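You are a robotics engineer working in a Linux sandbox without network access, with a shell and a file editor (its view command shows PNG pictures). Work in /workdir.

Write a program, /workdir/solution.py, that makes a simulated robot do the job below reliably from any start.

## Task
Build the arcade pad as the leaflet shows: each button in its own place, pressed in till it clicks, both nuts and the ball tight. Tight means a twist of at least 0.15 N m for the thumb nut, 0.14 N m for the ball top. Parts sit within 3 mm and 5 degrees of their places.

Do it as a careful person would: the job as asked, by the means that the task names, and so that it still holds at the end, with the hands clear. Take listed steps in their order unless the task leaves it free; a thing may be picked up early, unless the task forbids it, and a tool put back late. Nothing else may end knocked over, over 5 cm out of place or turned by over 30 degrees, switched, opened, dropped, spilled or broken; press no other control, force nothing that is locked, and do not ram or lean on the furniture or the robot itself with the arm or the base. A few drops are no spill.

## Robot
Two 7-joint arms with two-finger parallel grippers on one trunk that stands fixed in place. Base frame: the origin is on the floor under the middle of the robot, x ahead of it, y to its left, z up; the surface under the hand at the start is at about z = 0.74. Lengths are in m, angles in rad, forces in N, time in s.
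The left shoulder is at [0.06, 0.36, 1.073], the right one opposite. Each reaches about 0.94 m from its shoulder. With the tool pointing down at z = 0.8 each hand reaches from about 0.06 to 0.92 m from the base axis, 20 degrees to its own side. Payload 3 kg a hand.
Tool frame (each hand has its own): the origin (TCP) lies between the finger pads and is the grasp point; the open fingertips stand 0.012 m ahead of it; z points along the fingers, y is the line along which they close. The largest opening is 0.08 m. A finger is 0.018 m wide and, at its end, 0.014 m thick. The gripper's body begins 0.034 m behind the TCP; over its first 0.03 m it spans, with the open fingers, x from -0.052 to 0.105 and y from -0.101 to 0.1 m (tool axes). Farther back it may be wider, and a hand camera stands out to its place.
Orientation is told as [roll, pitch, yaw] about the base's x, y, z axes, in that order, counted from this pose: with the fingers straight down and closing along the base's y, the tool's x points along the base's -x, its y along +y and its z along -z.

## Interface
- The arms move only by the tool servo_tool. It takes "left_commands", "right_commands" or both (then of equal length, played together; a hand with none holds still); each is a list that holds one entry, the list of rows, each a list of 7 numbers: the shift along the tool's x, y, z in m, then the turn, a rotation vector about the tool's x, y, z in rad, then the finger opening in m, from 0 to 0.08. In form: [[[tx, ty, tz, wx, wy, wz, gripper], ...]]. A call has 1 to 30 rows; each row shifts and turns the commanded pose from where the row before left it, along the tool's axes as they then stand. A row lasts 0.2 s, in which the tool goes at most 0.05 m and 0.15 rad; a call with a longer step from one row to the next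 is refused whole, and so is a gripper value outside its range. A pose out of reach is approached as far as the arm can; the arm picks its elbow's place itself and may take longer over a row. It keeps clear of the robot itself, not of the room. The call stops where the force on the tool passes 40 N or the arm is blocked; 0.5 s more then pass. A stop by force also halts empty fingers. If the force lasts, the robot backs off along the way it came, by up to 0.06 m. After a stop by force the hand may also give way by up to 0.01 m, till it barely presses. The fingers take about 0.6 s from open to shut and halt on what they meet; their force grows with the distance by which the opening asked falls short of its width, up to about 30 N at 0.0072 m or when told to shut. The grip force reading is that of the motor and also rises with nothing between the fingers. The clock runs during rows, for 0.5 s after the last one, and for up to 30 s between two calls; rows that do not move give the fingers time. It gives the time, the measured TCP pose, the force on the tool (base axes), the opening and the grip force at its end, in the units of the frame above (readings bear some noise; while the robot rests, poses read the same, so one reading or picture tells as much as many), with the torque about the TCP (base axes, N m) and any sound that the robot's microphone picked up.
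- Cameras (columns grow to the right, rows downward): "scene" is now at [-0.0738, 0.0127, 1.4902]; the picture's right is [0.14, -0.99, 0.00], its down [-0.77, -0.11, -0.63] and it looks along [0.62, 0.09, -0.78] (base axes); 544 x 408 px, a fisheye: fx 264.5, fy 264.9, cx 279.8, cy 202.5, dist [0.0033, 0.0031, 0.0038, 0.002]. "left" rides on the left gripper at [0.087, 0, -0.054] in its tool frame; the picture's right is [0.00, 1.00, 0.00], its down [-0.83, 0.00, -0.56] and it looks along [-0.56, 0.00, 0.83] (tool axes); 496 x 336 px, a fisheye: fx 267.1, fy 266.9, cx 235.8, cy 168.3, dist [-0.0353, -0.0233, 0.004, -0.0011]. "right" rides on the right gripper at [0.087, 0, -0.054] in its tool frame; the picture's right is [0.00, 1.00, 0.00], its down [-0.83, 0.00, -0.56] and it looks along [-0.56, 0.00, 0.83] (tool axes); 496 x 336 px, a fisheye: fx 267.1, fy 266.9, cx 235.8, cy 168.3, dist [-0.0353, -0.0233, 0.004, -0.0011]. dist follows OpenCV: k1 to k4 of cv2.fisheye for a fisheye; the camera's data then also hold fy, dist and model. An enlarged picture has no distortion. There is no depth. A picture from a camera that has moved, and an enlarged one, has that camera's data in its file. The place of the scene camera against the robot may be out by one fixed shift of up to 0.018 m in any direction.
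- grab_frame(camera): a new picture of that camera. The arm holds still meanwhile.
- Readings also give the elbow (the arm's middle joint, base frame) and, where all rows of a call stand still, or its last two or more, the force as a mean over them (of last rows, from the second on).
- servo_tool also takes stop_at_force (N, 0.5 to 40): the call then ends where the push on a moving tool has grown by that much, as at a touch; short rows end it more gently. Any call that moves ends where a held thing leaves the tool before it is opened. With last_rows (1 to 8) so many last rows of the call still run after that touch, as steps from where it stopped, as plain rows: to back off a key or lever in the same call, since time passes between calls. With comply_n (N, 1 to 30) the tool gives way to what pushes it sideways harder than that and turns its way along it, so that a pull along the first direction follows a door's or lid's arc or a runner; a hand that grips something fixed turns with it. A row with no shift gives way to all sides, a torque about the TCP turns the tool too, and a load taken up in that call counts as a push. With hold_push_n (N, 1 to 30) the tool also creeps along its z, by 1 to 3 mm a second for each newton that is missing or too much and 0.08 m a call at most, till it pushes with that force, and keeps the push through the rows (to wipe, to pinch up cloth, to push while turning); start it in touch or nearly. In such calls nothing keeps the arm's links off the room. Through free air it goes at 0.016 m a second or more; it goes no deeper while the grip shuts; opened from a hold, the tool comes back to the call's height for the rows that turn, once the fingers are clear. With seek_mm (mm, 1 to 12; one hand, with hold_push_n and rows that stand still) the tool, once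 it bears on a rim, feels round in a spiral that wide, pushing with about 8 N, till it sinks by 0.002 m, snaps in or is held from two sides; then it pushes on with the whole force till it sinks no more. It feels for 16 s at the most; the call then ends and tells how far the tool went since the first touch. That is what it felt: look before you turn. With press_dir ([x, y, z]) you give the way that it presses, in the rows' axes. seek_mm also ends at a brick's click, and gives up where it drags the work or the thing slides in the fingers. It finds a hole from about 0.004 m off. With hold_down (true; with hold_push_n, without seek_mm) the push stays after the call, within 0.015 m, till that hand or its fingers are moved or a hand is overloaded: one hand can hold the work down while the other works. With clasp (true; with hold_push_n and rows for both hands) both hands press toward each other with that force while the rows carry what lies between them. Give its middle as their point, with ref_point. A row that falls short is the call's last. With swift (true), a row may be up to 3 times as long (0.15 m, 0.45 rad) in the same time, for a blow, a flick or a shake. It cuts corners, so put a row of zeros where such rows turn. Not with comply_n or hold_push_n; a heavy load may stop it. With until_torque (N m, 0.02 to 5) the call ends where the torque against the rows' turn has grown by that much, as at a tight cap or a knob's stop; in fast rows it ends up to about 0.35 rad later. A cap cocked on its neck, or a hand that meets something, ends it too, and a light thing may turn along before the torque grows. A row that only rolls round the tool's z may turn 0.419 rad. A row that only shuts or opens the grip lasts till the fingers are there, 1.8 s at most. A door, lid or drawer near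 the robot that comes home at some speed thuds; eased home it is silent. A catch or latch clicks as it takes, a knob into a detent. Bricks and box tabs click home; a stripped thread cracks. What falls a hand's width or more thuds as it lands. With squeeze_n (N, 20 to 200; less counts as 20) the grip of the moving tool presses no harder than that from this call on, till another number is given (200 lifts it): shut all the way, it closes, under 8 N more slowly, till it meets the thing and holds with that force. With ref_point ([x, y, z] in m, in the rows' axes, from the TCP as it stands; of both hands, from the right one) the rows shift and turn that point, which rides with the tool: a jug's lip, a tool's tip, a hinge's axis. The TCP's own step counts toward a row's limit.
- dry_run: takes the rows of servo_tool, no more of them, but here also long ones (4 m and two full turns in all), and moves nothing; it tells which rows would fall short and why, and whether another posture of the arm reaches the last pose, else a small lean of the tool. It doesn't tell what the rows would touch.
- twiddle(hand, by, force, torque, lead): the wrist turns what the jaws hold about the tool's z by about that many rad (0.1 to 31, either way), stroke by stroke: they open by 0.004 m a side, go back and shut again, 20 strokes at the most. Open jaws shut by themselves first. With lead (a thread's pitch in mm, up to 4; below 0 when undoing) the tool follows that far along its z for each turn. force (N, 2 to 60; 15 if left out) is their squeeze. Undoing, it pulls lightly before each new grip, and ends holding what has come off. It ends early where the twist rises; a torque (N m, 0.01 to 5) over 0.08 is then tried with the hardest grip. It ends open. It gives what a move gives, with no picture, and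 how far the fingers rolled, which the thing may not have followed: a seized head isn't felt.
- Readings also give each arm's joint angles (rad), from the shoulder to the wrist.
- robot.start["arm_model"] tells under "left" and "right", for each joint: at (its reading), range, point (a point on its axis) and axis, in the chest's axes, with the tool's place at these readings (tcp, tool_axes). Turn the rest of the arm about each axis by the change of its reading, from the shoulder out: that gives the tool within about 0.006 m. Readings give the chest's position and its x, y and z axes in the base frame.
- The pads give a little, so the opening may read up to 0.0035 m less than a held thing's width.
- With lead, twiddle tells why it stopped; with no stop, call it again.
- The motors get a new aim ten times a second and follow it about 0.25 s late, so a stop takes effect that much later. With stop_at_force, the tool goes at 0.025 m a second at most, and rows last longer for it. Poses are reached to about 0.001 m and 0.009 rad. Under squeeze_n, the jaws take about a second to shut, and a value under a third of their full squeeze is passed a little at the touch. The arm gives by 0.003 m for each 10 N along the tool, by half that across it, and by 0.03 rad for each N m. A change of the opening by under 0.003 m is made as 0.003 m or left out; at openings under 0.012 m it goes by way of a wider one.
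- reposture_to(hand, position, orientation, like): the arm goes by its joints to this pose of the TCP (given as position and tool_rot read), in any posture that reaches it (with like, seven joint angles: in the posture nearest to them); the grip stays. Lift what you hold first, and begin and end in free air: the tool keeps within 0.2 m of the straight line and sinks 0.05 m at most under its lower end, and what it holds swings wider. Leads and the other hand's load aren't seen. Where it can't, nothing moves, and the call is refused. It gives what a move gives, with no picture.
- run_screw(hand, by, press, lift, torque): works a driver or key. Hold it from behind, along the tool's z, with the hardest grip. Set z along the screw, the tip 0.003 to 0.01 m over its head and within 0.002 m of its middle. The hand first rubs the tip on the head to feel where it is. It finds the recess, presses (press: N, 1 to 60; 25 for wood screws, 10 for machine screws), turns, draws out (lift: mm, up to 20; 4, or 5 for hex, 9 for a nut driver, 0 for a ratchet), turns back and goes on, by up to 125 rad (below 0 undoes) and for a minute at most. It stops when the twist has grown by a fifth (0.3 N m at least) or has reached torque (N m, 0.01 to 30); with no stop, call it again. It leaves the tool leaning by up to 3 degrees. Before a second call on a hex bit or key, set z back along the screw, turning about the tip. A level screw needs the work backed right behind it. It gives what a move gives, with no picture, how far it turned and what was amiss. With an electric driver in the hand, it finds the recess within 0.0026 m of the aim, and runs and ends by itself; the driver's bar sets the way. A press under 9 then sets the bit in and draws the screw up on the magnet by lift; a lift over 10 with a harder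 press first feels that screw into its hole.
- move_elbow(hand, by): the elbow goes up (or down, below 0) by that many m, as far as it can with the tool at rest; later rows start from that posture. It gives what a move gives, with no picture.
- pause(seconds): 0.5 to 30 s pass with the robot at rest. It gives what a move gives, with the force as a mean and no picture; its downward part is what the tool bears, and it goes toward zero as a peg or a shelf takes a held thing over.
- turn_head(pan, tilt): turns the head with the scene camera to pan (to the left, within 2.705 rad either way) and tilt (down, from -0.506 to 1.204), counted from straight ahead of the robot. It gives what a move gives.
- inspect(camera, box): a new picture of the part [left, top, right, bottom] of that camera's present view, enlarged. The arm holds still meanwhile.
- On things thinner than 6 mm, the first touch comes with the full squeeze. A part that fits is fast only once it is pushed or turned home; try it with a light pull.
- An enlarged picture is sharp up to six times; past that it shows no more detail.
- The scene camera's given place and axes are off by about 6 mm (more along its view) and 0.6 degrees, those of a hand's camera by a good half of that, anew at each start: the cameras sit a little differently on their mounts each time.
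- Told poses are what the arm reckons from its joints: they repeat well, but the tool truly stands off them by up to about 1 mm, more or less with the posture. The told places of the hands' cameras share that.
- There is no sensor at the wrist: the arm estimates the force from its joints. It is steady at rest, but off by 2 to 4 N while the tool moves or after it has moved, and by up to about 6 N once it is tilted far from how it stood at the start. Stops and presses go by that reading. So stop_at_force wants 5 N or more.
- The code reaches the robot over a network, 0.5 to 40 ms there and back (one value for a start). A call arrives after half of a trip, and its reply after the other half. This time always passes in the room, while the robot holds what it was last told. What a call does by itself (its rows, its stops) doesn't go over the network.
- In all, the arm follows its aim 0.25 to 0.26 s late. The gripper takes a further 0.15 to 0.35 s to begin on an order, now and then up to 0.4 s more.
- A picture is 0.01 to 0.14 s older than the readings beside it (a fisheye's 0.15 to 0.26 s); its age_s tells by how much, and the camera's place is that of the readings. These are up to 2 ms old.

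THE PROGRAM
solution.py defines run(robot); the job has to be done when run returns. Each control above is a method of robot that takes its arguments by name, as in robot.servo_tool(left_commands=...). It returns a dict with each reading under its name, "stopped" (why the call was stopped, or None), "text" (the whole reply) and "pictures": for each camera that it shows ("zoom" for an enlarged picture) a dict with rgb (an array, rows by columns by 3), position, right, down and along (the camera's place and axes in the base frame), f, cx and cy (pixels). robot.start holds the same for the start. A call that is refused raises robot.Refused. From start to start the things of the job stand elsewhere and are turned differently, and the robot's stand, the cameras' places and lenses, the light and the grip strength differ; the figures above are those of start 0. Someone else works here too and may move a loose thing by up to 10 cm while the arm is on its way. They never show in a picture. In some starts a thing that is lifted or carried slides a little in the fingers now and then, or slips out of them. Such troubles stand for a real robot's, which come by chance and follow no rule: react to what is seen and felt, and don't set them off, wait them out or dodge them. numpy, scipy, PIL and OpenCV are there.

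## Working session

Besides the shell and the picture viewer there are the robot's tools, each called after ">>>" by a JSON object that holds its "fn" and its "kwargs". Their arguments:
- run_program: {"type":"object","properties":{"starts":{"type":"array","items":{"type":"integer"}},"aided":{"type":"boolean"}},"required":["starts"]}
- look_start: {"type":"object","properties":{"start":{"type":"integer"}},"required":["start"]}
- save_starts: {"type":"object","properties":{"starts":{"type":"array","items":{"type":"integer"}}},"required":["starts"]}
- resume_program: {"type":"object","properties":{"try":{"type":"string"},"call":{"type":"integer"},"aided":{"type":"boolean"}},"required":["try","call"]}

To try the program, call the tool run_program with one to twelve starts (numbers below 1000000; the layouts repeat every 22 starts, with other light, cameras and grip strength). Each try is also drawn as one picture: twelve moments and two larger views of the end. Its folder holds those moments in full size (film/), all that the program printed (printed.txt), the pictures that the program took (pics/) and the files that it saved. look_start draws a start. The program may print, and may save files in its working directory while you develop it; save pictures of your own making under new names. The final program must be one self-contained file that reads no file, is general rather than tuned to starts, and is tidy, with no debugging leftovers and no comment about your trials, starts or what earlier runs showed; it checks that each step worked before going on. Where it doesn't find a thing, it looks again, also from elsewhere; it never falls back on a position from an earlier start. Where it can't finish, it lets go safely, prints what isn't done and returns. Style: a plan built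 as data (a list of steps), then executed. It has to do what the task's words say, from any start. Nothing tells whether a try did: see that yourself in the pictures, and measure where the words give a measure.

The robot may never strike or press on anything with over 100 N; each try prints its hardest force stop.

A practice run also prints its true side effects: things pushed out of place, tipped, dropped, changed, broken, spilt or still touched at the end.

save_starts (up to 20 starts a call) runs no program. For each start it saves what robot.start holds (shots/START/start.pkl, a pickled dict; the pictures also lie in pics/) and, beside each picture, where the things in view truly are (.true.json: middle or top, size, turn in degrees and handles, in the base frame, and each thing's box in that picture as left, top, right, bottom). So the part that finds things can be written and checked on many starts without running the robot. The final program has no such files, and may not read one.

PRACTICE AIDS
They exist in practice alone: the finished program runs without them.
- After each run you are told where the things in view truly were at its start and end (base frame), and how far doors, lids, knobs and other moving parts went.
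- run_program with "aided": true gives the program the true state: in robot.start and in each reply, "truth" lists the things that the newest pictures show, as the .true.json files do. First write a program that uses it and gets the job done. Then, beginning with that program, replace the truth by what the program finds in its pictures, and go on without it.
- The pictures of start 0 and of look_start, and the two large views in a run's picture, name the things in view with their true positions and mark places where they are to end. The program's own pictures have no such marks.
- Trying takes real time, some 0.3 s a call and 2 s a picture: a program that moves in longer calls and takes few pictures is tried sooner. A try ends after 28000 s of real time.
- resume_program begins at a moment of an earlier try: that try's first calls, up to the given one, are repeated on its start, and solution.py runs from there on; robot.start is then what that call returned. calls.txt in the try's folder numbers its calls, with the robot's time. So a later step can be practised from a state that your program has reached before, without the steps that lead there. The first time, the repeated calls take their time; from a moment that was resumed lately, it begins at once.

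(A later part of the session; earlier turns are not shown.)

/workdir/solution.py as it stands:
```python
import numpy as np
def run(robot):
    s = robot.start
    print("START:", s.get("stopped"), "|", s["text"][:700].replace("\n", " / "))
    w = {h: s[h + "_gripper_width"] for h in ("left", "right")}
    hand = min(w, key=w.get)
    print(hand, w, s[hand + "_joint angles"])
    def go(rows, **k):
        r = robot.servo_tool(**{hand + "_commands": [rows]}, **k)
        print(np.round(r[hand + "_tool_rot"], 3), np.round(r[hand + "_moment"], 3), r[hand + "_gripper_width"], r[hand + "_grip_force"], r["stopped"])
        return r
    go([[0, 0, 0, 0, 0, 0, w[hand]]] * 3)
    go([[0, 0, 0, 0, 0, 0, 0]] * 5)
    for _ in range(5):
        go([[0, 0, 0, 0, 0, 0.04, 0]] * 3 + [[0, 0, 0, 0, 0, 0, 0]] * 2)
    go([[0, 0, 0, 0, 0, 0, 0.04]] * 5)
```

>>> {"fn": "resume_program", "kwargs": {"try": "048_start74", "call": 213}}

```text
start 74: the program ran to its end; ended at 842 s after 8 calls; force stops 0; side effects: none; picture: runs/050_start74/film.png
truly, at the start (base frame, m): lever unit middle [0.918, 0.476, 0.774], turned 79.0 degrees; lever plate middle [0.622, 0.348, 0.756], turned -101.0 degrees; shaft sleeve middle [0.72, 0.384, 0.759], turned 22.0 degrees; dust washer middle [0.626, 0.455, 0.761], turned -94.0 degrees; thumb nut middle [0.589, 0.526, 0.748], turned 27.0 degrees; thumb nut middle [0.502, 0.588, 0.748], turned -1.0 degrees; ball top middle [0.741, 0.337, 0.756], turned -166.0 degrees; large red pushbutton middle [0.555, -0.166, 0.755], turned 75.0 degrees; large red pushbutton middle [0.9, -0.141, 0.755], turned -93.0 degrees; large yellow pushbutton middle [0.494, -0.197, 0.755], turned 90.0 degrees; large yellow pushbutton middle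 [0.743, -0.302, 0.755], turned -35.0 degrees; large green pushbutton middle [0.495, 0.023, 0.755], turned -102.0 degrees; large green pushbutton middle [0.757, -0.185, 0.755], turned -179.0 degrees; large blue pushbutton middle [0.826, -0.226, 0.755], turned -168.0 degrees; large blue pushbutton middle [0.677, -0.096, 0.755], turned 67.0 degrees; small white pushbutton middle [0.734, -0.094, 0.755], turned -23.0 degrees
truly, at the end (base frame, m): lever unit middle [0.664, 0.214, 0.806], turned 90.0 degrees; lever plate middle [0.664, 0.216, 0.794], turned -90.0 degrees; shaft sleeve middle [0.72, 0.384, 0.759], turned 22.0 degrees; dust washer middle [0.626, 0.455, 0.761], turned -94.0 degrees; thumb nut middle [0.616, 0.215, 0.805], turned -59.0 degrees; thumb nut middle [0.71, 0.215, 0.805], turned -45.0 degrees; ball top middle [0.741, 0.337, 0.756], turned -166.0 degrees; large red pushbutton middle [0.555, -0.166, 0.755], turned 75.0 degrees; large red pushbutton middle [0.9, -0.141, 0.755], turned -93.0 degrees; large yellow pushbutton middle [0.494, -0.197, 0.755], turned 90.0 degrees; large yellow pushbutton middle [0.743, -0.302, 0.755], turned -35.0 degrees; large green pushbutton middle [0.495, 0.023, 0.755], turned -102.0 degrees; large green pushbutton middle [0.757, -0.185, 0.755], turned -179.0 degrees; large blue pushbutton middle [0.826, -0.226, 0.755], turned -168.0 degrees; large blue pushbutton middle [0.677, -0.096, 0.755], turned 67.0 degrees; small white pushbutton middle [0.734, -0.094, 0.755], turned -23.0 degrees
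START: None | clock: 829.3 / left_position: [0.6172, 0.2151, 0.817] / left_tool_rot: [0.0, 0.01, -0.213] / left_wrist_force: [-0.1, 1.2, -0.9] / left_mean force: [-0.1, 1.03, -0.89] / left_moment: [-0.15, 0.21, 0.08] / left_gripper_width: 0.032 / left_grip_force: 0.0 / left_joint angles: [0.211, 0.494, 0.042, 2.11, -0.038, 0.548, 0.068] / left_elbow: [0.277, 0.3101, 1.3119] / right_position: [0.4504, -0.5304, 1.0537] / right_tool_rot: [-0.002, -0.002, 0.004] / right_wrist_force: [-0.2, 0.2, -0.2] / right_mean force: [-0.13, 0.25, -0.2] / right_moment: [0.01, -0.02, 0.09] / right_gripper_width: 0.08 / right_grip_force: 0.0 / right_joint angles: [-0.098, -0.365, -0.3, 2.489, -0.127, 1.004, -0.314] / right_elbow: [0.019, -0.38, 1.3961] / chest p
left {'left': 0.032, 'right': 0.08} [0.211, 0.494, 0.042, 2.11, -0.038, 0.548, 0.068]
[ 0.     0.01  -0.213] [-0.15  0.2   0.08] 0.032 0.0 None
[ 0.     0.01  -0.211] [-0.15  0.23  0.11] 0.0198 31.2 None
[ 0.     0.011 -0.328] [-0.41  0.19  0.01] 0.0198 31.0 None
[-0.003  0.014 -0.456] [-0.25 -0.01  0.07] 0.0202 30.9 None
[-0.003  0.01  -0.576] [ 0.04  0.   -0.13] 0.02 30.7 None
[-0.004  0.014 -0.7  ] [-0.38  0.14 -0.29] 0.0198 30.4 None
[-0.007  0.007 -0.811] [-0.31  0.08 -0.02] 0.0198 30.7 None
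[-0.007  0.007 -0.811] [-0.38  0.14 -0.23] 0.0398 0.1 None
```

```bash
cd /workdir && cat > e18.py <<'EOF'
import numpy as np
def run(robot):
    s = robot.start
    print("START:", s.get("stopped"), "|", s["text"][-420:].replace("\n", " / "))
    print([k for k in s if not k.startswith(("left", "right"))])
    hand = "left"
    for torque in (0.2, 0.17):
        r = robot.twiddle(hand=hand, by=6, force=15, torque=torque, lead=1.0)
        print(torque, r["clock"], r["stopped"], "|", r["text"][-260:].replace("\n", " / "), r[hand + "_position"])
EOF
cp e18.py solution.py
```

```text
(no output)
```

>>> {"fn": "resume_program", "kwargs": {"try": "048_start74", "call": 213}}

```text
start 74: the program ran to its end; ended at 912 s after 2 calls; force stops 0; side effects: none; picture: runs/051_start74/film.png
truly, at the start (base frame, m): lever unit middle [0.918, 0.476, 0.774], turned 79.0 degrees; lever plate middle [0.622, 0.348, 0.756], turned -101.0 degrees; shaft sleeve middle [0.72, 0.384, 0.759], turned 22.0 degrees; dust washer middle [0.626, 0.455, 0.761], turned -94.0 degrees; thumb nut middle [0.589, 0.526, 0.748], turned 27.0 degrees; thumb nut middle [0.502, 0.588, 0.748], turned -1.0 degrees; ball top middle [0.741, 0.337, 0.756], turned -166.0 degrees; large red pushbutton middle [0.555, -0.166, 0.755], turned 75.0 degrees; large red pushbutton middle [0.9, -0.141, 0.755], turned -93.0 degrees; large yellow pushbutton middle [0.494, -0.197, 0.755], turned 90.0 degrees; large yellow pushbutton middle [0.743, -0.302, 0.755], turned -35.0 degrees; large green pushbutton middle [0.495, 0.023, 0.755], turned -102.0 degrees; large green pushbutton middle [0.757, -0.185, 0.755], turned -179.0 degrees; large blue pushbutton middle [0.826, -0.226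, 0.755], turned -168.0 degrees; large blue pushbutton middle [0.677, -0.096, 0.755], turned 67.0 degrees; small white pushbutton middle [0.734, -0.094, 0.755], turned -23.0 degrees
truly, at the end (base frame, m): lever unit middle [0.664, 0.214, 0.806], turned 90.0 degrees; lever plate middle [0.664, 0.216, 0.794], turned -90.0 degrees; shaft sleeve middle [0.72, 0.384, 0.759], turned 22.0 degrees; dust washer middle [0.626, 0.455, 0.761], turned -94.0 degrees; thumb nut middle [0.616, 0.215, 0.805], turned -57.0 degrees; thumb nut middle [0.71, 0.215, 0.805], turned -45.0 degrees; ball top middle [0.741, 0.337, 0.756], turned -166.0 degrees; large red pushbutton middle [0.555, -0.166, 0.755], turned 75.0 degrees; large red pushbutton middle [0.9, -0.141, 0.755], turned -93.0 degrees; large yellow pushbutton middle [0.494, -0.197, 0.755], turned 90.0 degrees; large yellow pushbutton middle [0.743, -0.302, 0.755], turned -35.0 degrees; large green pushbutton middle [0.495, 0.023, 0.755], turned -102.0 degrees; large green pushbutton middle [0.757, -0.185, 0.755], turned -179.0 degrees; large blue pushbutton middle [0.826, -0.226, 0.755], turned -168.0 degrees; large blue pushbutton middle [0.677, -0.096, 0.755], turned 67.0 degrees; small white pushbutton middle [0.734, -0.094, 0.755], turned -23.0 degrees
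START: None | force: [-0.2, 0.2, -0.2] / right_mean force: [-0.13, 0.25, -0.2] / right_moment: [0.01, -0.02, 0.09] / right_gripper_width: 0.08 / right_grip_force: 0.0 / right_joint angles: [-0.098, -0.365, -0.3, 2.489, -0.127, 1.004, -0.314] / right_elbow: [0.019, -0.38, 1.3961] / chest position: [-0.0002, -0.0, 1.0728] / chest axes: [[1.0, 0.0, 0.0], [0.0, 1.0, 0.0], [0.0, 0.0, 1.0]] / head pan, tilt: [0.168, 0.883] / fingers rolled: 17.0 / strokes: 9
['stopped', 'text', 'clock', 'chest position', 'chest axes', 'head pan, tilt', 'fingers rolled', 'strokes', 'pictures', 'arm_model']
0.2 860.5 None | es: [-0.098, -0.365, -0.3, 2.489, -0.127, 1.004, -0.314] / right_elbow: [0.019, -0.38, 1.3961] / chest position: [-0.0002, -0.0, 1.0728] / chest axes: [[1.0, 0.0, 0.0], [0.0, 1.0, 0.0], [0.0, 0.0, 1.0]] / head pan, tilt: [0.168, 0.883] / fingers rolled: 6.004 / strokes: 4 [0.6164, 0.2151, 0.8178]
0.17 911.8 None | es: [-0.098, -0.365, -0.3, 2.489, -0.126, 1.004, -0.314] / right_elbow: [0.019, -0.38, 1.3961] / chest position: [-0.0002, -0.0, 1.0728] / chest axes: [[1.0, 0.0, 0.0], [0.0, 1.0, 0.0], [0.0, 0.0, 1.0]] / head pan, tilt: [0.168, 0.883] / fingers rolled: 6.004 / strokes: 6 [0.6174, 0.215, 0.8193]
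```

```bash
cd /workdir && sed -n 520,660p solution.py >/dev/null; grep -n "^NUT\|^BALL\|^TIGHT\|^THREAD\|^FINGERTIP" -A3 final_v45.py | cut -c1-220; grep -n "class Kind" -A42 final_v45.py | cut -c1-200
cat > e18.py <<'EOF'
import numpy as np
def run(robot):
    hand = "left"
    def go(rows, tag="", **k):
        r = robot.servo_tool(**{hand + "_commands": [rows]}, **k)
        print(tag, round(r["clock"], 1), r[hand + "_position"], np.round(r[hand + "_tool_rot"][2], 3), np.round(r[hand + "_moment"], 2), r[hand + "_gripper_width"], r[hand + "_grip_force"], (r["stopped"] or "")[:60])
        return r
    for t in (0.05, 0.1, 0.15):
        go([[0, 0, 0, 0, 0, 0.03, 0.032]] * 15, f"free {t}", until_torque=t)
        go([[0, 0, 0, 0, 0, -0.15, 0.032]] * 3 + [[0, 0, 0, 0, 0, 0, 0.032]] * 2, "  back")
    for t in (0.12, 0.15, 0.18, 0.22, 0.3):
        go([[0, 0, 0, 0, 0, 0, 0]] * 4, "  grip")
        r0 = go([[0, 0, 0, 0, 0, 0.03, 0]] * 15, f"nut {t}", until_torque=t)
        go([[0, 0, 0, 0, 0, 0, 0.032]] * 3 + [[0, 0, 0, 0, 0, -0.1, 0.032]] * 2 + [[0, 0, 0, 0, 0, 0, 0.032]] * 2, "  back")
EOF
cp e18.py solution.py
```

```text
618:NUT = Kind(tube(3.26, (6, 0), (6, 5), (10.46, 5), (10.46, 15), (9.46, 16), creases=(1, 3, 5, 6)),
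619-           np.vstack([circle(0, 0, 15, 10.46), circle(0, 0, 15, 3.26)]), circle(0, 0, 12, 9.3),
620-           radius=10.5, height=16, width=20.9, waist=10.5, bite=4.5, stations=(22, 13), entered=8.3, release=4,
621-           threaded=True, lying=np.pi / 2, most_tilt=np.pi, hub=7)
--
628:BALL = Kind(Shape(Ball(17.4, 15.7)), circle(0, 0, 15.7, 18), circle(0, 0, 15.7, 9),
629-            radius=17.4, height=33, width=34.8, waist=15.7, bite=9, stations=(22, 13), entered=7.9, release=2,
630-            threaded=True, lying=np.pi / 2, most_tilt=0)
631-
--
646:FINGERTIP = 12 * MM
647-FINGER_HALF_WIDTH = 9 * MM
648-WIDE_OPEN = 0.08
649-PALM = Block((-21, -101, -100), (21, 101, -34))
--
1526:TIGHTENING_TORQUE = 0.2
1527:THREAD_PITCH = 1.0
1528-PROUD = 1.8 * MM
1529-ATTEMPTS = 8
1530-
554:class Kind:
555-    """What the parts of one shape have in common; lengths in mm."""
556-    shape: Shape
557-    outline: np.ndarray     # a flat edge to seek it by
558-    painted: np.ndarray     # points that show its colour
559-    radius: float
560-    height: float
561-    width: float            # between the pads that hold it
562-    waist: float            # the height at which they hold it
563-    bite: float             # how far the fingertips reach past the waist
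564-    stations: tuple         # the heights over its seat at which it is lined up on the way down
565-    entered: float          # the height under which it is in
566-    release: float          # the height down to which it is guided
567-    threaded: bool = False
568-    rest: float = 0.0       # its height over the table as it is laid out
569-    period: float = 0.0     # the turn after which it looks the same; 0 for a round part
570-    lying: float = 0.0      # its tilt when it lies on its side; 0 if it does not come to lie so
571-    most_tilt: float = 0.5  # the greatest tilt at which it is sought
572-    hub: float = 0.0        # the height at which it is held when it is upside down, if not by the waist
573-
574-    @property
575-    def least_bite(self):
576-        """A bite with which it can still be taken off a flat surface, or out of a hole."""
577-        return min(1.8, self.waist - 0.7)
578-
579-    @property
580-    def frame_size(self):
581-        """The half width (m) of a picture that shows it whole."""
582-        return (max(self.radius, self.height / 2) + 12) * MM
583-
584-    def middle(self, frame):
585-        return carry(frame, UP * self.height * MM / 2)
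586-
587-    def tipped(self, spot, slant, toward=None):
588-        """Its pose when it is tipped by that angle (toward the spot's x, or a heading) with its middle over a level spot."""
589-        toward = heading(spot) if toward is None else toward
590-        frame = pose(rotation=turn(*turn(z=toward)[:, 1] * slant) @ spot[:3, :3])
591-        section = carry(frame, self.shape.edges(frame[:3, :3].T @ turn(z=toward)[:, 1] * 10)[:, :3])
592-        lowest = section[:, 2].min() if self.lying else -self.radius * MM * abs(np.sin(slant)) / 2
593-        return nudged(frame, spot[:3, 3] - self.middle(frame) * (1, 1, 0) - UP * lowest * (slant != 0))
594-
595-
596-def button_kind(body, flange, cap, top):
```

>>> {"fn": "resume_program", "kwargs": {"try": "048_start74", "call": 213}}

```text
start 74: the program ran to its end; ended at 876 s after 21 calls; force stops 0; side effects: none; picture: runs/052_start74/film.png
truly, at the start (base frame, m): lever unit middle [0.918, 0.476, 0.774], turned 79.0 degrees; lever plate middle [0.622, 0.348, 0.756], turned -101.0 degrees; shaft sleeve middle [0.72, 0.384, 0.759], turned 22.0 degrees; dust washer middle [0.626, 0.455, 0.761], turned -94.0 degrees; thumb nut middle [0.589, 0.526, 0.748], turned 27.0 degrees; thumb nut middle [0.502, 0.588, 0.748], turned -1.0 degrees; ball top middle [0.741, 0.337, 0.756], turned -166.0 degrees; large red pushbutton middle [0.555, -0.166, 0.755], turned 75.0 degrees; large red pushbutton middle [0.9, -0.141, 0.755], turned -93.0 degrees; large yellow pushbutton middle [0.494, -0.197, 0.755], turned 90.0 degrees; large yellow pushbutton middle [0.743, -0.302, 0.755], turned -35.0 degrees; large green pushbutton middle [0.495, 0.023, 0.755], turned -102.0 degrees; large green pushbutton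 middle [0.757, -0.185, 0.755], turned -179.0 degrees; large blue pushbutton middle [0.826, -0.226, 0.755], turned -168.0 degrees; large blue pushbutton middle [0.677, -0.096, 0.755], turned 67.0 degrees; small white pushbutton middle [0.734, -0.094, 0.755], turned -23.0 degrees
truly, at the end (base frame, m): lever unit middle [0.664, 0.214, 0.806], turned 90.0 degrees; lever plate middle [0.664, 0.216, 0.794], turned -90.0 degrees; shaft sleeve middle [0.72, 0.384, 0.759], turned 22.0 degrees; dust washer middle [0.626, 0.455, 0.761], turned -94.0 degrees; thumb nut middle [0.616, 0.215, 0.805], turned -58.0 degrees; thumb nut middle [0.71, 0.215, 0.805], turned -45.0 degrees; ball top middle [0.741, 0.337, 0.756], turned -166.0 degrees; large red pushbutton middle [0.555, -0.166, 0.755], turned 75.0 degrees; large red pushbutton middle [0.9, -0.141, 0.755], turned -93.0 degrees; large yellow pushbutton middle [0.494, -0.197, 0.755], turned 90.0 degrees; large yellow pushbutton middle [0.743, -0.302, 0.755], turned -35.0 degrees; large green pushbutton middle [0.495, 0.023, 0.755], turned -102.0 degrees; large green pushbutton middle [0.757, -0.185, 0.755], turned -179.0 degrees; large blue pushbutton middle [0.826, -0.226, 0.755], turned -168.0 degrees; large blue pushbutton middle [0.677, -0.096, 0.755], turned 67.0 degrees; small white pushbutton middle [0.734, -0.094, 0.755], turned -23.0 degrees
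free 0.05 833.2 [0.6167, 0.2151, 0.8167] -0.663 [-0.19 -0.17 -0.3 ] 0.032 0.0 
  back 834.8 [0.6169, 0.2151, 0.8167] -0.216 [-0.34 -0.08 -0.12] 0.032 0.0 
free 0.1 838.3 [0.6165, 0.2153, 0.8165] -0.667 [-0.09 -0.28 -0.18] 0.032 0.0 
  back 839.8 [0.6167, 0.2154, 0.8166] -0.218 [-0.29 -0.1  -0.19] 0.032 0.2 
free 0.15 841.4 [0.6168, 0.2153, 0.8166] -0.349 [ 0.07 -0.04 -0.01] 0.032 0.1 stopped in row 6 (left hand): the torque grew by the amount 
  back 842.9 [0.6168, 0.2148, 0.8169] 0.103 [-0.12  0.1   0.01] 0.032 0.2 
  grip 844.6 [0.6168, 0.2151, 0.8169] 0.105 [-0.19  0.01 -0.04] 0.0202 31.0 
nut 0.12 845.5 [0.6167, 0.2151, 0.8169] 0.092 [-0.14  0.13 -0.13] 0.0202 31.0 stopped in row 2 (left hand): the torque grew by the amount 
  back 847.8 [0.6168, 0.2152, 0.817] 0.295 [-0.23  0.12 -0.23] 0.0321 0.0 
  grip 849.5 [0.6169, 0.2152, 0.817] 0.295 [-0.21  0.09 -0.09] 0.0198 30.5 
nut 0.15 850.4 [0.6169, 0.2152, 0.817] 0.288 [-0.08  0.27  0.  ] 0.0198 31.7 stopped in row 2 (left hand): the torque grew by the amount 
  back 852.7 [0.6169, 0.215, 0.817] 0.485 [-0.23  0.02 -0.09] 0.0319 0.1 
  grip 854.4 [0.6169, 0.2151, 0.8171] 0.483 [-0.21 -0.01 -0.07] 0.02 30.7 
nut 0.18 857.9 [0.6168, 0.2151, 0.8171] 0.267 [-0.05  0.09 -0.19] 0.0198 30.5 stopped in row 9 (left hand): the torque grew by the amount 
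  back 860.2 [0.6169, 0.2154, 0.8172] 0.473 [ 0.    0.06 -0.05] 0.0319 0.1 
  grip 861.9 [0.617, 0.2154, 0.8173] 0.473 [-0.06  0.01  0.  ] 0.02 31.2 
nut 0.22 864.6 [0.6171, 0.2153, 0.8173] 0.299 [-0.21  0.17 -0.05] 0.0198 30.9 stopped in row 7 (left hand): the torque grew by the amount 
  back 866.9 [0.617, 0.2151, 0.8174] 0.505 [0.08 0.2  0.01] 0.0317 0.1 
  grip 868.4 [0.6169, 0.2152, 0.8174] 0.505 [ 0.18  0.28 -0.03] 0.02 31.3 
nut 0.3 873.9 [0.6172, 0.2151, 0.8173] 0.056 [-0.3   0.04  0.06] 0.0202 30.8 
  back 876.0 [0.6173, 0.2149, 0.8175] 0.253 [ 0.07  0.   -0.01] 0.0321 0.0
```

```bash
cd /workdir && cat > e18.py <<'EOF'
import numpy as np
def run(robot):
    hand = "left"
    def go(rows, **k):
        return robot.servo_tool(**{hand + "_commands": [rows]}, **k)
    def moments(n=8):
        return np.array([robot.pause(seconds=0.5)[hand + "_moment"][2] for _ in range(n)])
    for shut, tag in ((0, "nut"), (0, "nut"), (0, "nut"), (0.028, "free"), (0, "nut"), (0.028, "free"), (0, "nut")):
        go([[0, 0, 0, 0, 0, 0, shut]] * 4)
        go([[0, 0, 0, 0, 0, 0.1, shut]] * 4)
        a = moments()
        go([[0, 0, 0, 0, 0, 0, 0.032]] * 2)
        b = moments()
        r = go([[0, 0, 0, 0, 0, -0.1, 0.032]] * 4)
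        print(tag, a, b, "twist", round(a.mean() - b.mean(), 3), r[hand + "_position"])
EOF
cp e18.py solution.py
```

```text
(no output)
```

>>> {"fn": "resume_program", "kwargs": {"try": "048_start74", "call": 213}}

```text
start 74: the program ran to its end; ended at 981 s after 140 calls; force stops 0; side effects: none; picture: runs/053_start74/film.png
truly, at the start (base frame, m): lever unit middle [0.918, 0.476, 0.774], turned 79.0 degrees; lever plate middle [0.622, 0.348, 0.756], turned -101.0 degrees; shaft sleeve middle [0.72, 0.384, 0.759], turned 22.0 degrees; dust washer middle [0.626, 0.455, 0.761], turned -94.0 degrees; thumb nut middle [0.589, 0.526, 0.748], turned 27.0 degrees; thumb nut middle [0.502, 0.588, 0.748], turned -1.0 degrees; ball top middle [0.741, 0.337, 0.756], turned -166.0 degrees; large red pushbutton middle [0.555, -0.166, 0.755], turned 75.0 degrees; large red pushbutton middle [0.9, -0.141, 0.755], turned -93.0 degrees; large yellow pushbutton middle [0.494, -0.197, 0.755], turned 90.0 degrees; large yellow pushbutton middle [0.743, -0.302, 0.755], turned -35.0 degrees; large green pushbutton middle [0.495, 0.023, 0.755], turned -102.0 degrees; large green pushbutton middle [0.757, -0.185, 0.755], turned -179.0 degrees; large blue pushbutton middle [0.826, -0.226, 0.755], turned -168.0 degrees; large blue pushbutton middle [0.677, -0.096, 0.755], turned 67.0 degrees; small white pushbutton middle [0.734, -0.094, 0.755], turned -23.0 degrees
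truly, at the end (base frame, m): lever unit middle [0.664, 0.215, 0.806], turned 90.0 degrees; lever plate middle [0.664, 0.216, 0.794], turned -90.0 degrees; shaft sleeve middle [0.72, 0.384, 0.759], turned 22.0 degrees; dust washer middle [0.626, 0.455, 0.761], turned -94.0 degrees; thumb nut middle [0.616, 0.215, 0.805], turned -58.0 degrees; thumb nut middle [0.71, 0.216, 0.805], turned -45.0 degrees; ball top middle [0.741, 0.337, 0.756], turned -166.0 degrees; large red pushbutton middle [0.555, -0.166, 0.755], turned 75.0 degrees; large red pushbutton middle [0.9, -0.141, 0.755], turned -93.0 degrees; large yellow pushbutton middle [0.494, -0.197, 0.755], turned 90.0 degrees; large yellow pushbutton middle [0.743, -0.302, 0.755], turned -35.0 degrees; large green pushbutton middle [0.495, 0.023, 0.755], turned -102.0 degrees; large green pushbutton middle [0.757, -0.185, 0.755], turned -179.0 degrees; large blue pushbutton middle [0.826, -0.226, 0.755], turned -168.0 degrees; large blue pushbutton middle [0.677, -0.096, 0.755], turned 67.0 degrees; small white pushbutton middle [0.734, -0.094, 0.755], turned -23.0 degrees
nut [-0.2  -0.08 -0.26 -0.25 -0.14 -0.08 -0.1  -0.27] [-0.11 -0.11 -0.11 -0.11 -0.11 -0.12 -0.11 -0.11] twist -0.061 [0.617, 0.2156, 0.8168]
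nut [-0.05 -0.16 -0.12 -0.09 -0.19 -0.04 -0.21 -0.14] [-0.07 -0.06 -0.07 -0.07 -0.07 -0.06 -0.08 -0.07] twist -0.056 [0.6167, 0.2155, 0.8169]
nut [-0.19 -0.34 -0.18 -0.2  -0.24 -0.32 -0.33 -0.16] [-0.2  -0.2  -0.2  -0.2  -0.21 -0.2  -0.2  -0.2 ] twist -0.044 [0.6167, 0.2151, 0.817]
free [-0.16 -0.15 -0.15 -0.16 -0.17 -0.15 -0.17 -0.16] [-0.16 -0.16 -0.16 -0.16 -0.16 -0.16 -0.15 -0.15] twist -0.001 [0.6172, 0.2151, 0.817]
nut [-0.23 -0.08 -0.18 -0.25 -0.19 -0.05 -0.1  -0.08] [-0.1  -0.1  -0.1  -0.1  -0.1  -0.1  -0.1  -0.11] twist -0.044 [0.6169, 0.2153, 0.8169]
free [-0.09 -0.09 -0.1  -0.09 -0.09 -0.1  -0.1  -0.1 ] [-0.1  -0.1  -0.09 -0.1  -0.09 -0.1  -0.1  -0.1 ] twist 0.003 [0.617, 0.2156, 0.8172]
nut [-0.25 -0.17 -0.22 -0.07 -0.17 -0.06 -0.07 -0.26] [-0.13 -0.13 -0.13 -0.14 -0.13 -0.13 -0.14 -0.14] twist -0.025 [0.617, 0.2152, 0.8164]
```

```bash
cd /workdir && cat > e18.py <<'EOF'
import numpy as np
def run(robot):
    s = robot.start
    hand = min(("left", "right"), key=lambda h: s[h + "_gripper_width"])
    opening = s[hand + "_gripper_width"]
    def go(rows, **k):
        return robot.servo_tool(**{hand + "_commands": [rows]}, **k)
    def angle():
        r = robot.grab_frame(camera=hand)
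        truth = r["truth"]
        truth = truth if isinstance(truth, list) else sum((v if isinstance(v, list) else [v] for v in truth.values()), [])
        keep = [t for t in truth if any(w in str(t)[:80] for w in ("nut", "ball top", "lever unit"))]
        return " | ".join(str({k: v for k, v in t.items() if "box" not in k and "size" not in k and "handle" not in k})[:130] for t in keep[:4])
    print(hand, angle())
    for torque in (0.06, 0.1, 0.13, 0.16, 0.2, 0.25):
        r = robot.twiddle(hand=hand, by=8, force=15, torque=torque, lead=1.0)
        print(torque, r["fingers rolled"], r["strokes"], (r["stopped"] or "")[:70], r[hand + "_position"][2], round(r[hand + "_joint angles"][6], 2), "\n    ", angle())
        j7 = r[hand + "_joint angles"][6] * (1 if hand == "left" else -1) + 0.8
        if abs(j7) > 1.5:
            go([[0, 0, 0, 0, 0, j7 / 8, r[hand + "_gripper_width"]]] * 8)
    go([[0, 0, 0, 0, 0, 0, 0]] * 4)
    go([[0, 0, 0, 0, 0, 0.11, 0]] * 11 + [[0, 0, 0, 0, 0, 0, 0]] * 2)
    go([[0, 0, 0, 0, 0, 0, opening]] * 3)
    print("roll", angle())
EOF
cp e18.py solution.py
```

```text
(no output)
```

>>> {"fn": "resume_program", "kwargs": {"try": "048_start74", "call": 204, "aided": true}}

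```text
start 74: the program ran to its end; ended at 783 s after 18 calls; force stops 0; side effects: none; picture: runs/054_start74/film.png
truly, at the start (base frame, m): lever unit middle [0.918, 0.476, 0.774], turned 79.0 degrees; lever plate middle [0.622, 0.348, 0.756], turned -101.0 degrees; shaft sleeve middle [0.72, 0.384, 0.759], turned 22.0 degrees; dust washer middle [0.626, 0.455, 0.761], turned -94.0 degrees; thumb nut middle [0.589, 0.526, 0.748], turned 27.0 degrees; thumb nut middle [0.502, 0.588, 0.748], turned -1.0 degrees; ball top middle [0.741, 0.337, 0.756], turned -166.0 degrees; large red pushbutton middle [0.555, -0.166, 0.755], turned 75.0 degrees; large red pushbutton middle [0.9, -0.141, 0.755], turned -93.0 degrees; large yellow pushbutton middle [0.494, -0.197, 0.755], turned 90.0 degrees; large yellow pushbutton middle [0.743, -0.302, 0.755], turned -35.0 degrees; large green pushbutton middle [0.495, 0.023, 0.755], turned -102.0 degrees; large green pushbutton middle [0.757, -0.185, 0.755], turned -179.0 degrees; large blue pushbutton middle [0.826, -0.226, 0.755], turned -168.0 degrees; large blue pushbutton middle [0.677, -0.096, 0.755], turned 67.0 degrees; small white pushbutton middle [0.734, -0.094, 0.755], turned -23.0 degrees
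truly, at the end (base frame, m): lever unit middle [0.664, 0.214, 0.806], turned 90.0 degrees; lever plate middle [0.664, 0.216, 0.794], turned -90.0 degrees; dust washer middle [0.626, 0.455, 0.761], turned -94.0 degrees; thumb nut middle [0.617, 0.215, 0.805], turned -59.0 degrees; thumb nut middle [0.711, 0.215, 0.805], turned -45.0 degrees; large red pushbutton middle [0.555, -0.166, 0.755], turned 75.0 degrees; large red pushbutton middle [0.9, -0.141, 0.755], turned -93.0 degrees; large yellow pushbutton middle [0.494, -0.197, 0.755], turned 90.0 degrees; large yellow pushbutton middle [0.743, -0.302, 0.755], turned -35.0 degrees; large green pushbutton middle [0.495, 0.023, 0.755], turned -102.0 degrees; large green pushbutton middle [0.757, -0.185, 0.755], turned -179.0 degrees; large blue pushbutton middle [0.826, -0.226, 0.755], turned -168.0 degrees; large blue pushbutton middle [0.677, -0.096, 0.755], turned 67.0 degrees; small white pushbutton middle [0.734, -0.094, 0.755], turned -23.0 degrees; small white pushbutton middle [0.507, -0.039, 0.755], turned 36.0 degrees; small orange pushbutton middle [0.631, -0.285, 0.755], turned -104.0 degrees
r 0.8149 -0.11 
     {'name': 'lever unit', 'centre': [0.665, 0.214, 0.806], 'yaw': 90.0, 'tilt': 0, 'foot_top_z': [0.772, 0.841]} | {'name': 'thumb nut', 'centre': [0.617, 0.215, 0.805], 'yaw': -50.0, 'tilt': 0, 'foot_top_z': [0.797, 0.813]} | {'name': 'thumb nut', 'centre': [0.711, 0.215, 0.805], 'yaw': -46.0, 'tilt': 0, 'foot_top_z': [0.797, 0.813]} | {'name': 'ball top', 'centre': [0.741, 0.337, 0.756], 'yaw': -166.0, 'tilt': 0, 'foot_top_z': [0.74, 0.773]}
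0.16 0.035 2 the twist at the wrist rose to the torque asked for 0.8148 -0.18 
     {'name': 'lever unit', 'centre': [0.665, 0.214, 0.806], 'yaw': 90.0, 'tilt': 0, 'foot_top_z': [0.772, 0.841]} | {'name': 'thumb nut', 'centre': [0.617, 0.215, 0.805], 'yaw': -53.0, 'tilt': 0, 'foot_top_z': [0.797, 0.813]} | {'name': 'thumb nut', 'centre': [0.711, 0.215, 0.805], 'yaw': -46.0, 'tilt': 0, 'foot_top_z': [0.797, 0.813]} | {'name': 'ball top', 'centre': [0.741, 0.337, 0.756], 'yaw': -166.0, 'tilt': 0, 'foot_top_z': [0.74, 0.773]}
0.2 4.66 4 the twist at the wrist rose to the torque asked for 0.8145 -1.45 
     {'name': 'lever unit', 'centre': [0.665, 0.214, 0.806], 'yaw': 90.0, 'tilt': 0, 'foot_top_z': [0.772, 0.841]} | {'name': 'thumb nut', 'centre': [0.617, 0.215, 0.805], 'yaw': -55.0, 'tilt': 0, 'foot_top_z': [0.797, 0.813]} | {'name': 'thumb nut', 'centre': [0.711, 0.215, 0.805], 'yaw': -46.0, 'tilt': 0, 'foot_top_z': [0.797, 0.813]} | {'name': 'ball top', 'centre': [0.741, 0.337, 0.756], 'yaw': -166.0, 'tilt': 0, 'foot_top_z': [0.74, 0.773]}
0.25 4.171 4 the twist at the wrist rose to the torque asked for 0.815 -2.37 
     {'name': 'lever unit', 'centre': [0.665, 0.214, 0.806], 'yaw': 90.0, 'tilt': 0, 'foot_top_z': [0.772, 0.841]} | {'name': 'thumb nut', 'centre': [0.617, 0.215, 0.805], 'yaw': -58.0, 'tilt': 0, 'foot_top_z': [0.797, 0.813]} | {'name': 'thumb nut', 'centre': [0.711, 0.215, 0.805], 'yaw': -46.0, 'tilt': 0, 'foot_top_z': [0.797, 0.813]} | {'name': 'ball top', 'centre': [0.741, 0.337, 0.756], 'yaw': -166.0, 'tilt': 0, 'foot_top_z': [0.74, 0.773]}
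roll {'name': 'lever unit', 'centre': [0.664, 0.214, 0.806], 'yaw': 90.0, 'tilt': 0, 'foot_top_z': [0.772, 0.841]} | {'name': 'thumb nut', 'centre': [0.617, 0.215, 0.805], 'yaw': -59.0, 'tilt': 0, 'foot_top_z': [0.797, 0.813]} | {'name': 'thumb nut', 'centre': [0.711, 0.215, 0.805], 'yaw': -45.0, 'tilt': 0, 'foot_top_z': [0.797, 0.813]} | {'name': 'ball top', 'centre': [0.741, 0.337, 0.756], 'yaw': -166.0, 'tilt': 0, 'foot_top_z': [0.74, 0.773]}
```

```bash
cd /workdir && python3 - <<'EOF'
import re
t=open('runs/054_start74/printed.txt').read().split('\n')
for l in t:
    if l.strip().startswith(("{","left","roll")):
        print("    ", re.findall(r"'thumb nut', 'centre': \[0\.61\d, [^\]]*\], 'yaw': ([-\d.]+)", l))
    else: print(l[:150])
EOF
```

```text
     ['-52.0']
0.06 0.035 2 the twist at the wrist rose to the torque asked for 0.8149 -0.05 
     ['-46.0']
0.1 0.035 2 the twist at the wrist rose to the torque asked for 0.8149 -0.1 
     ['-49.0']
0.13 0.035 2 the twist at the wrist rose to the torque asked for 0.8149 -0.11 
     ['-50.0']
0.16 0.035 2 the twist at the wrist rose to the torque asked for 0.8148 -0.18 
     ['-53.0']
0.2 4.66 4 the twist at the wrist rose to the torque asked for 0.8145 -1.45 
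     ['-55.0']
0.25 4.171 4 the twist at the wrist rose to the torque asked for 0.815 -2.37 
     ['-58.0']
     ['-59.0']
```

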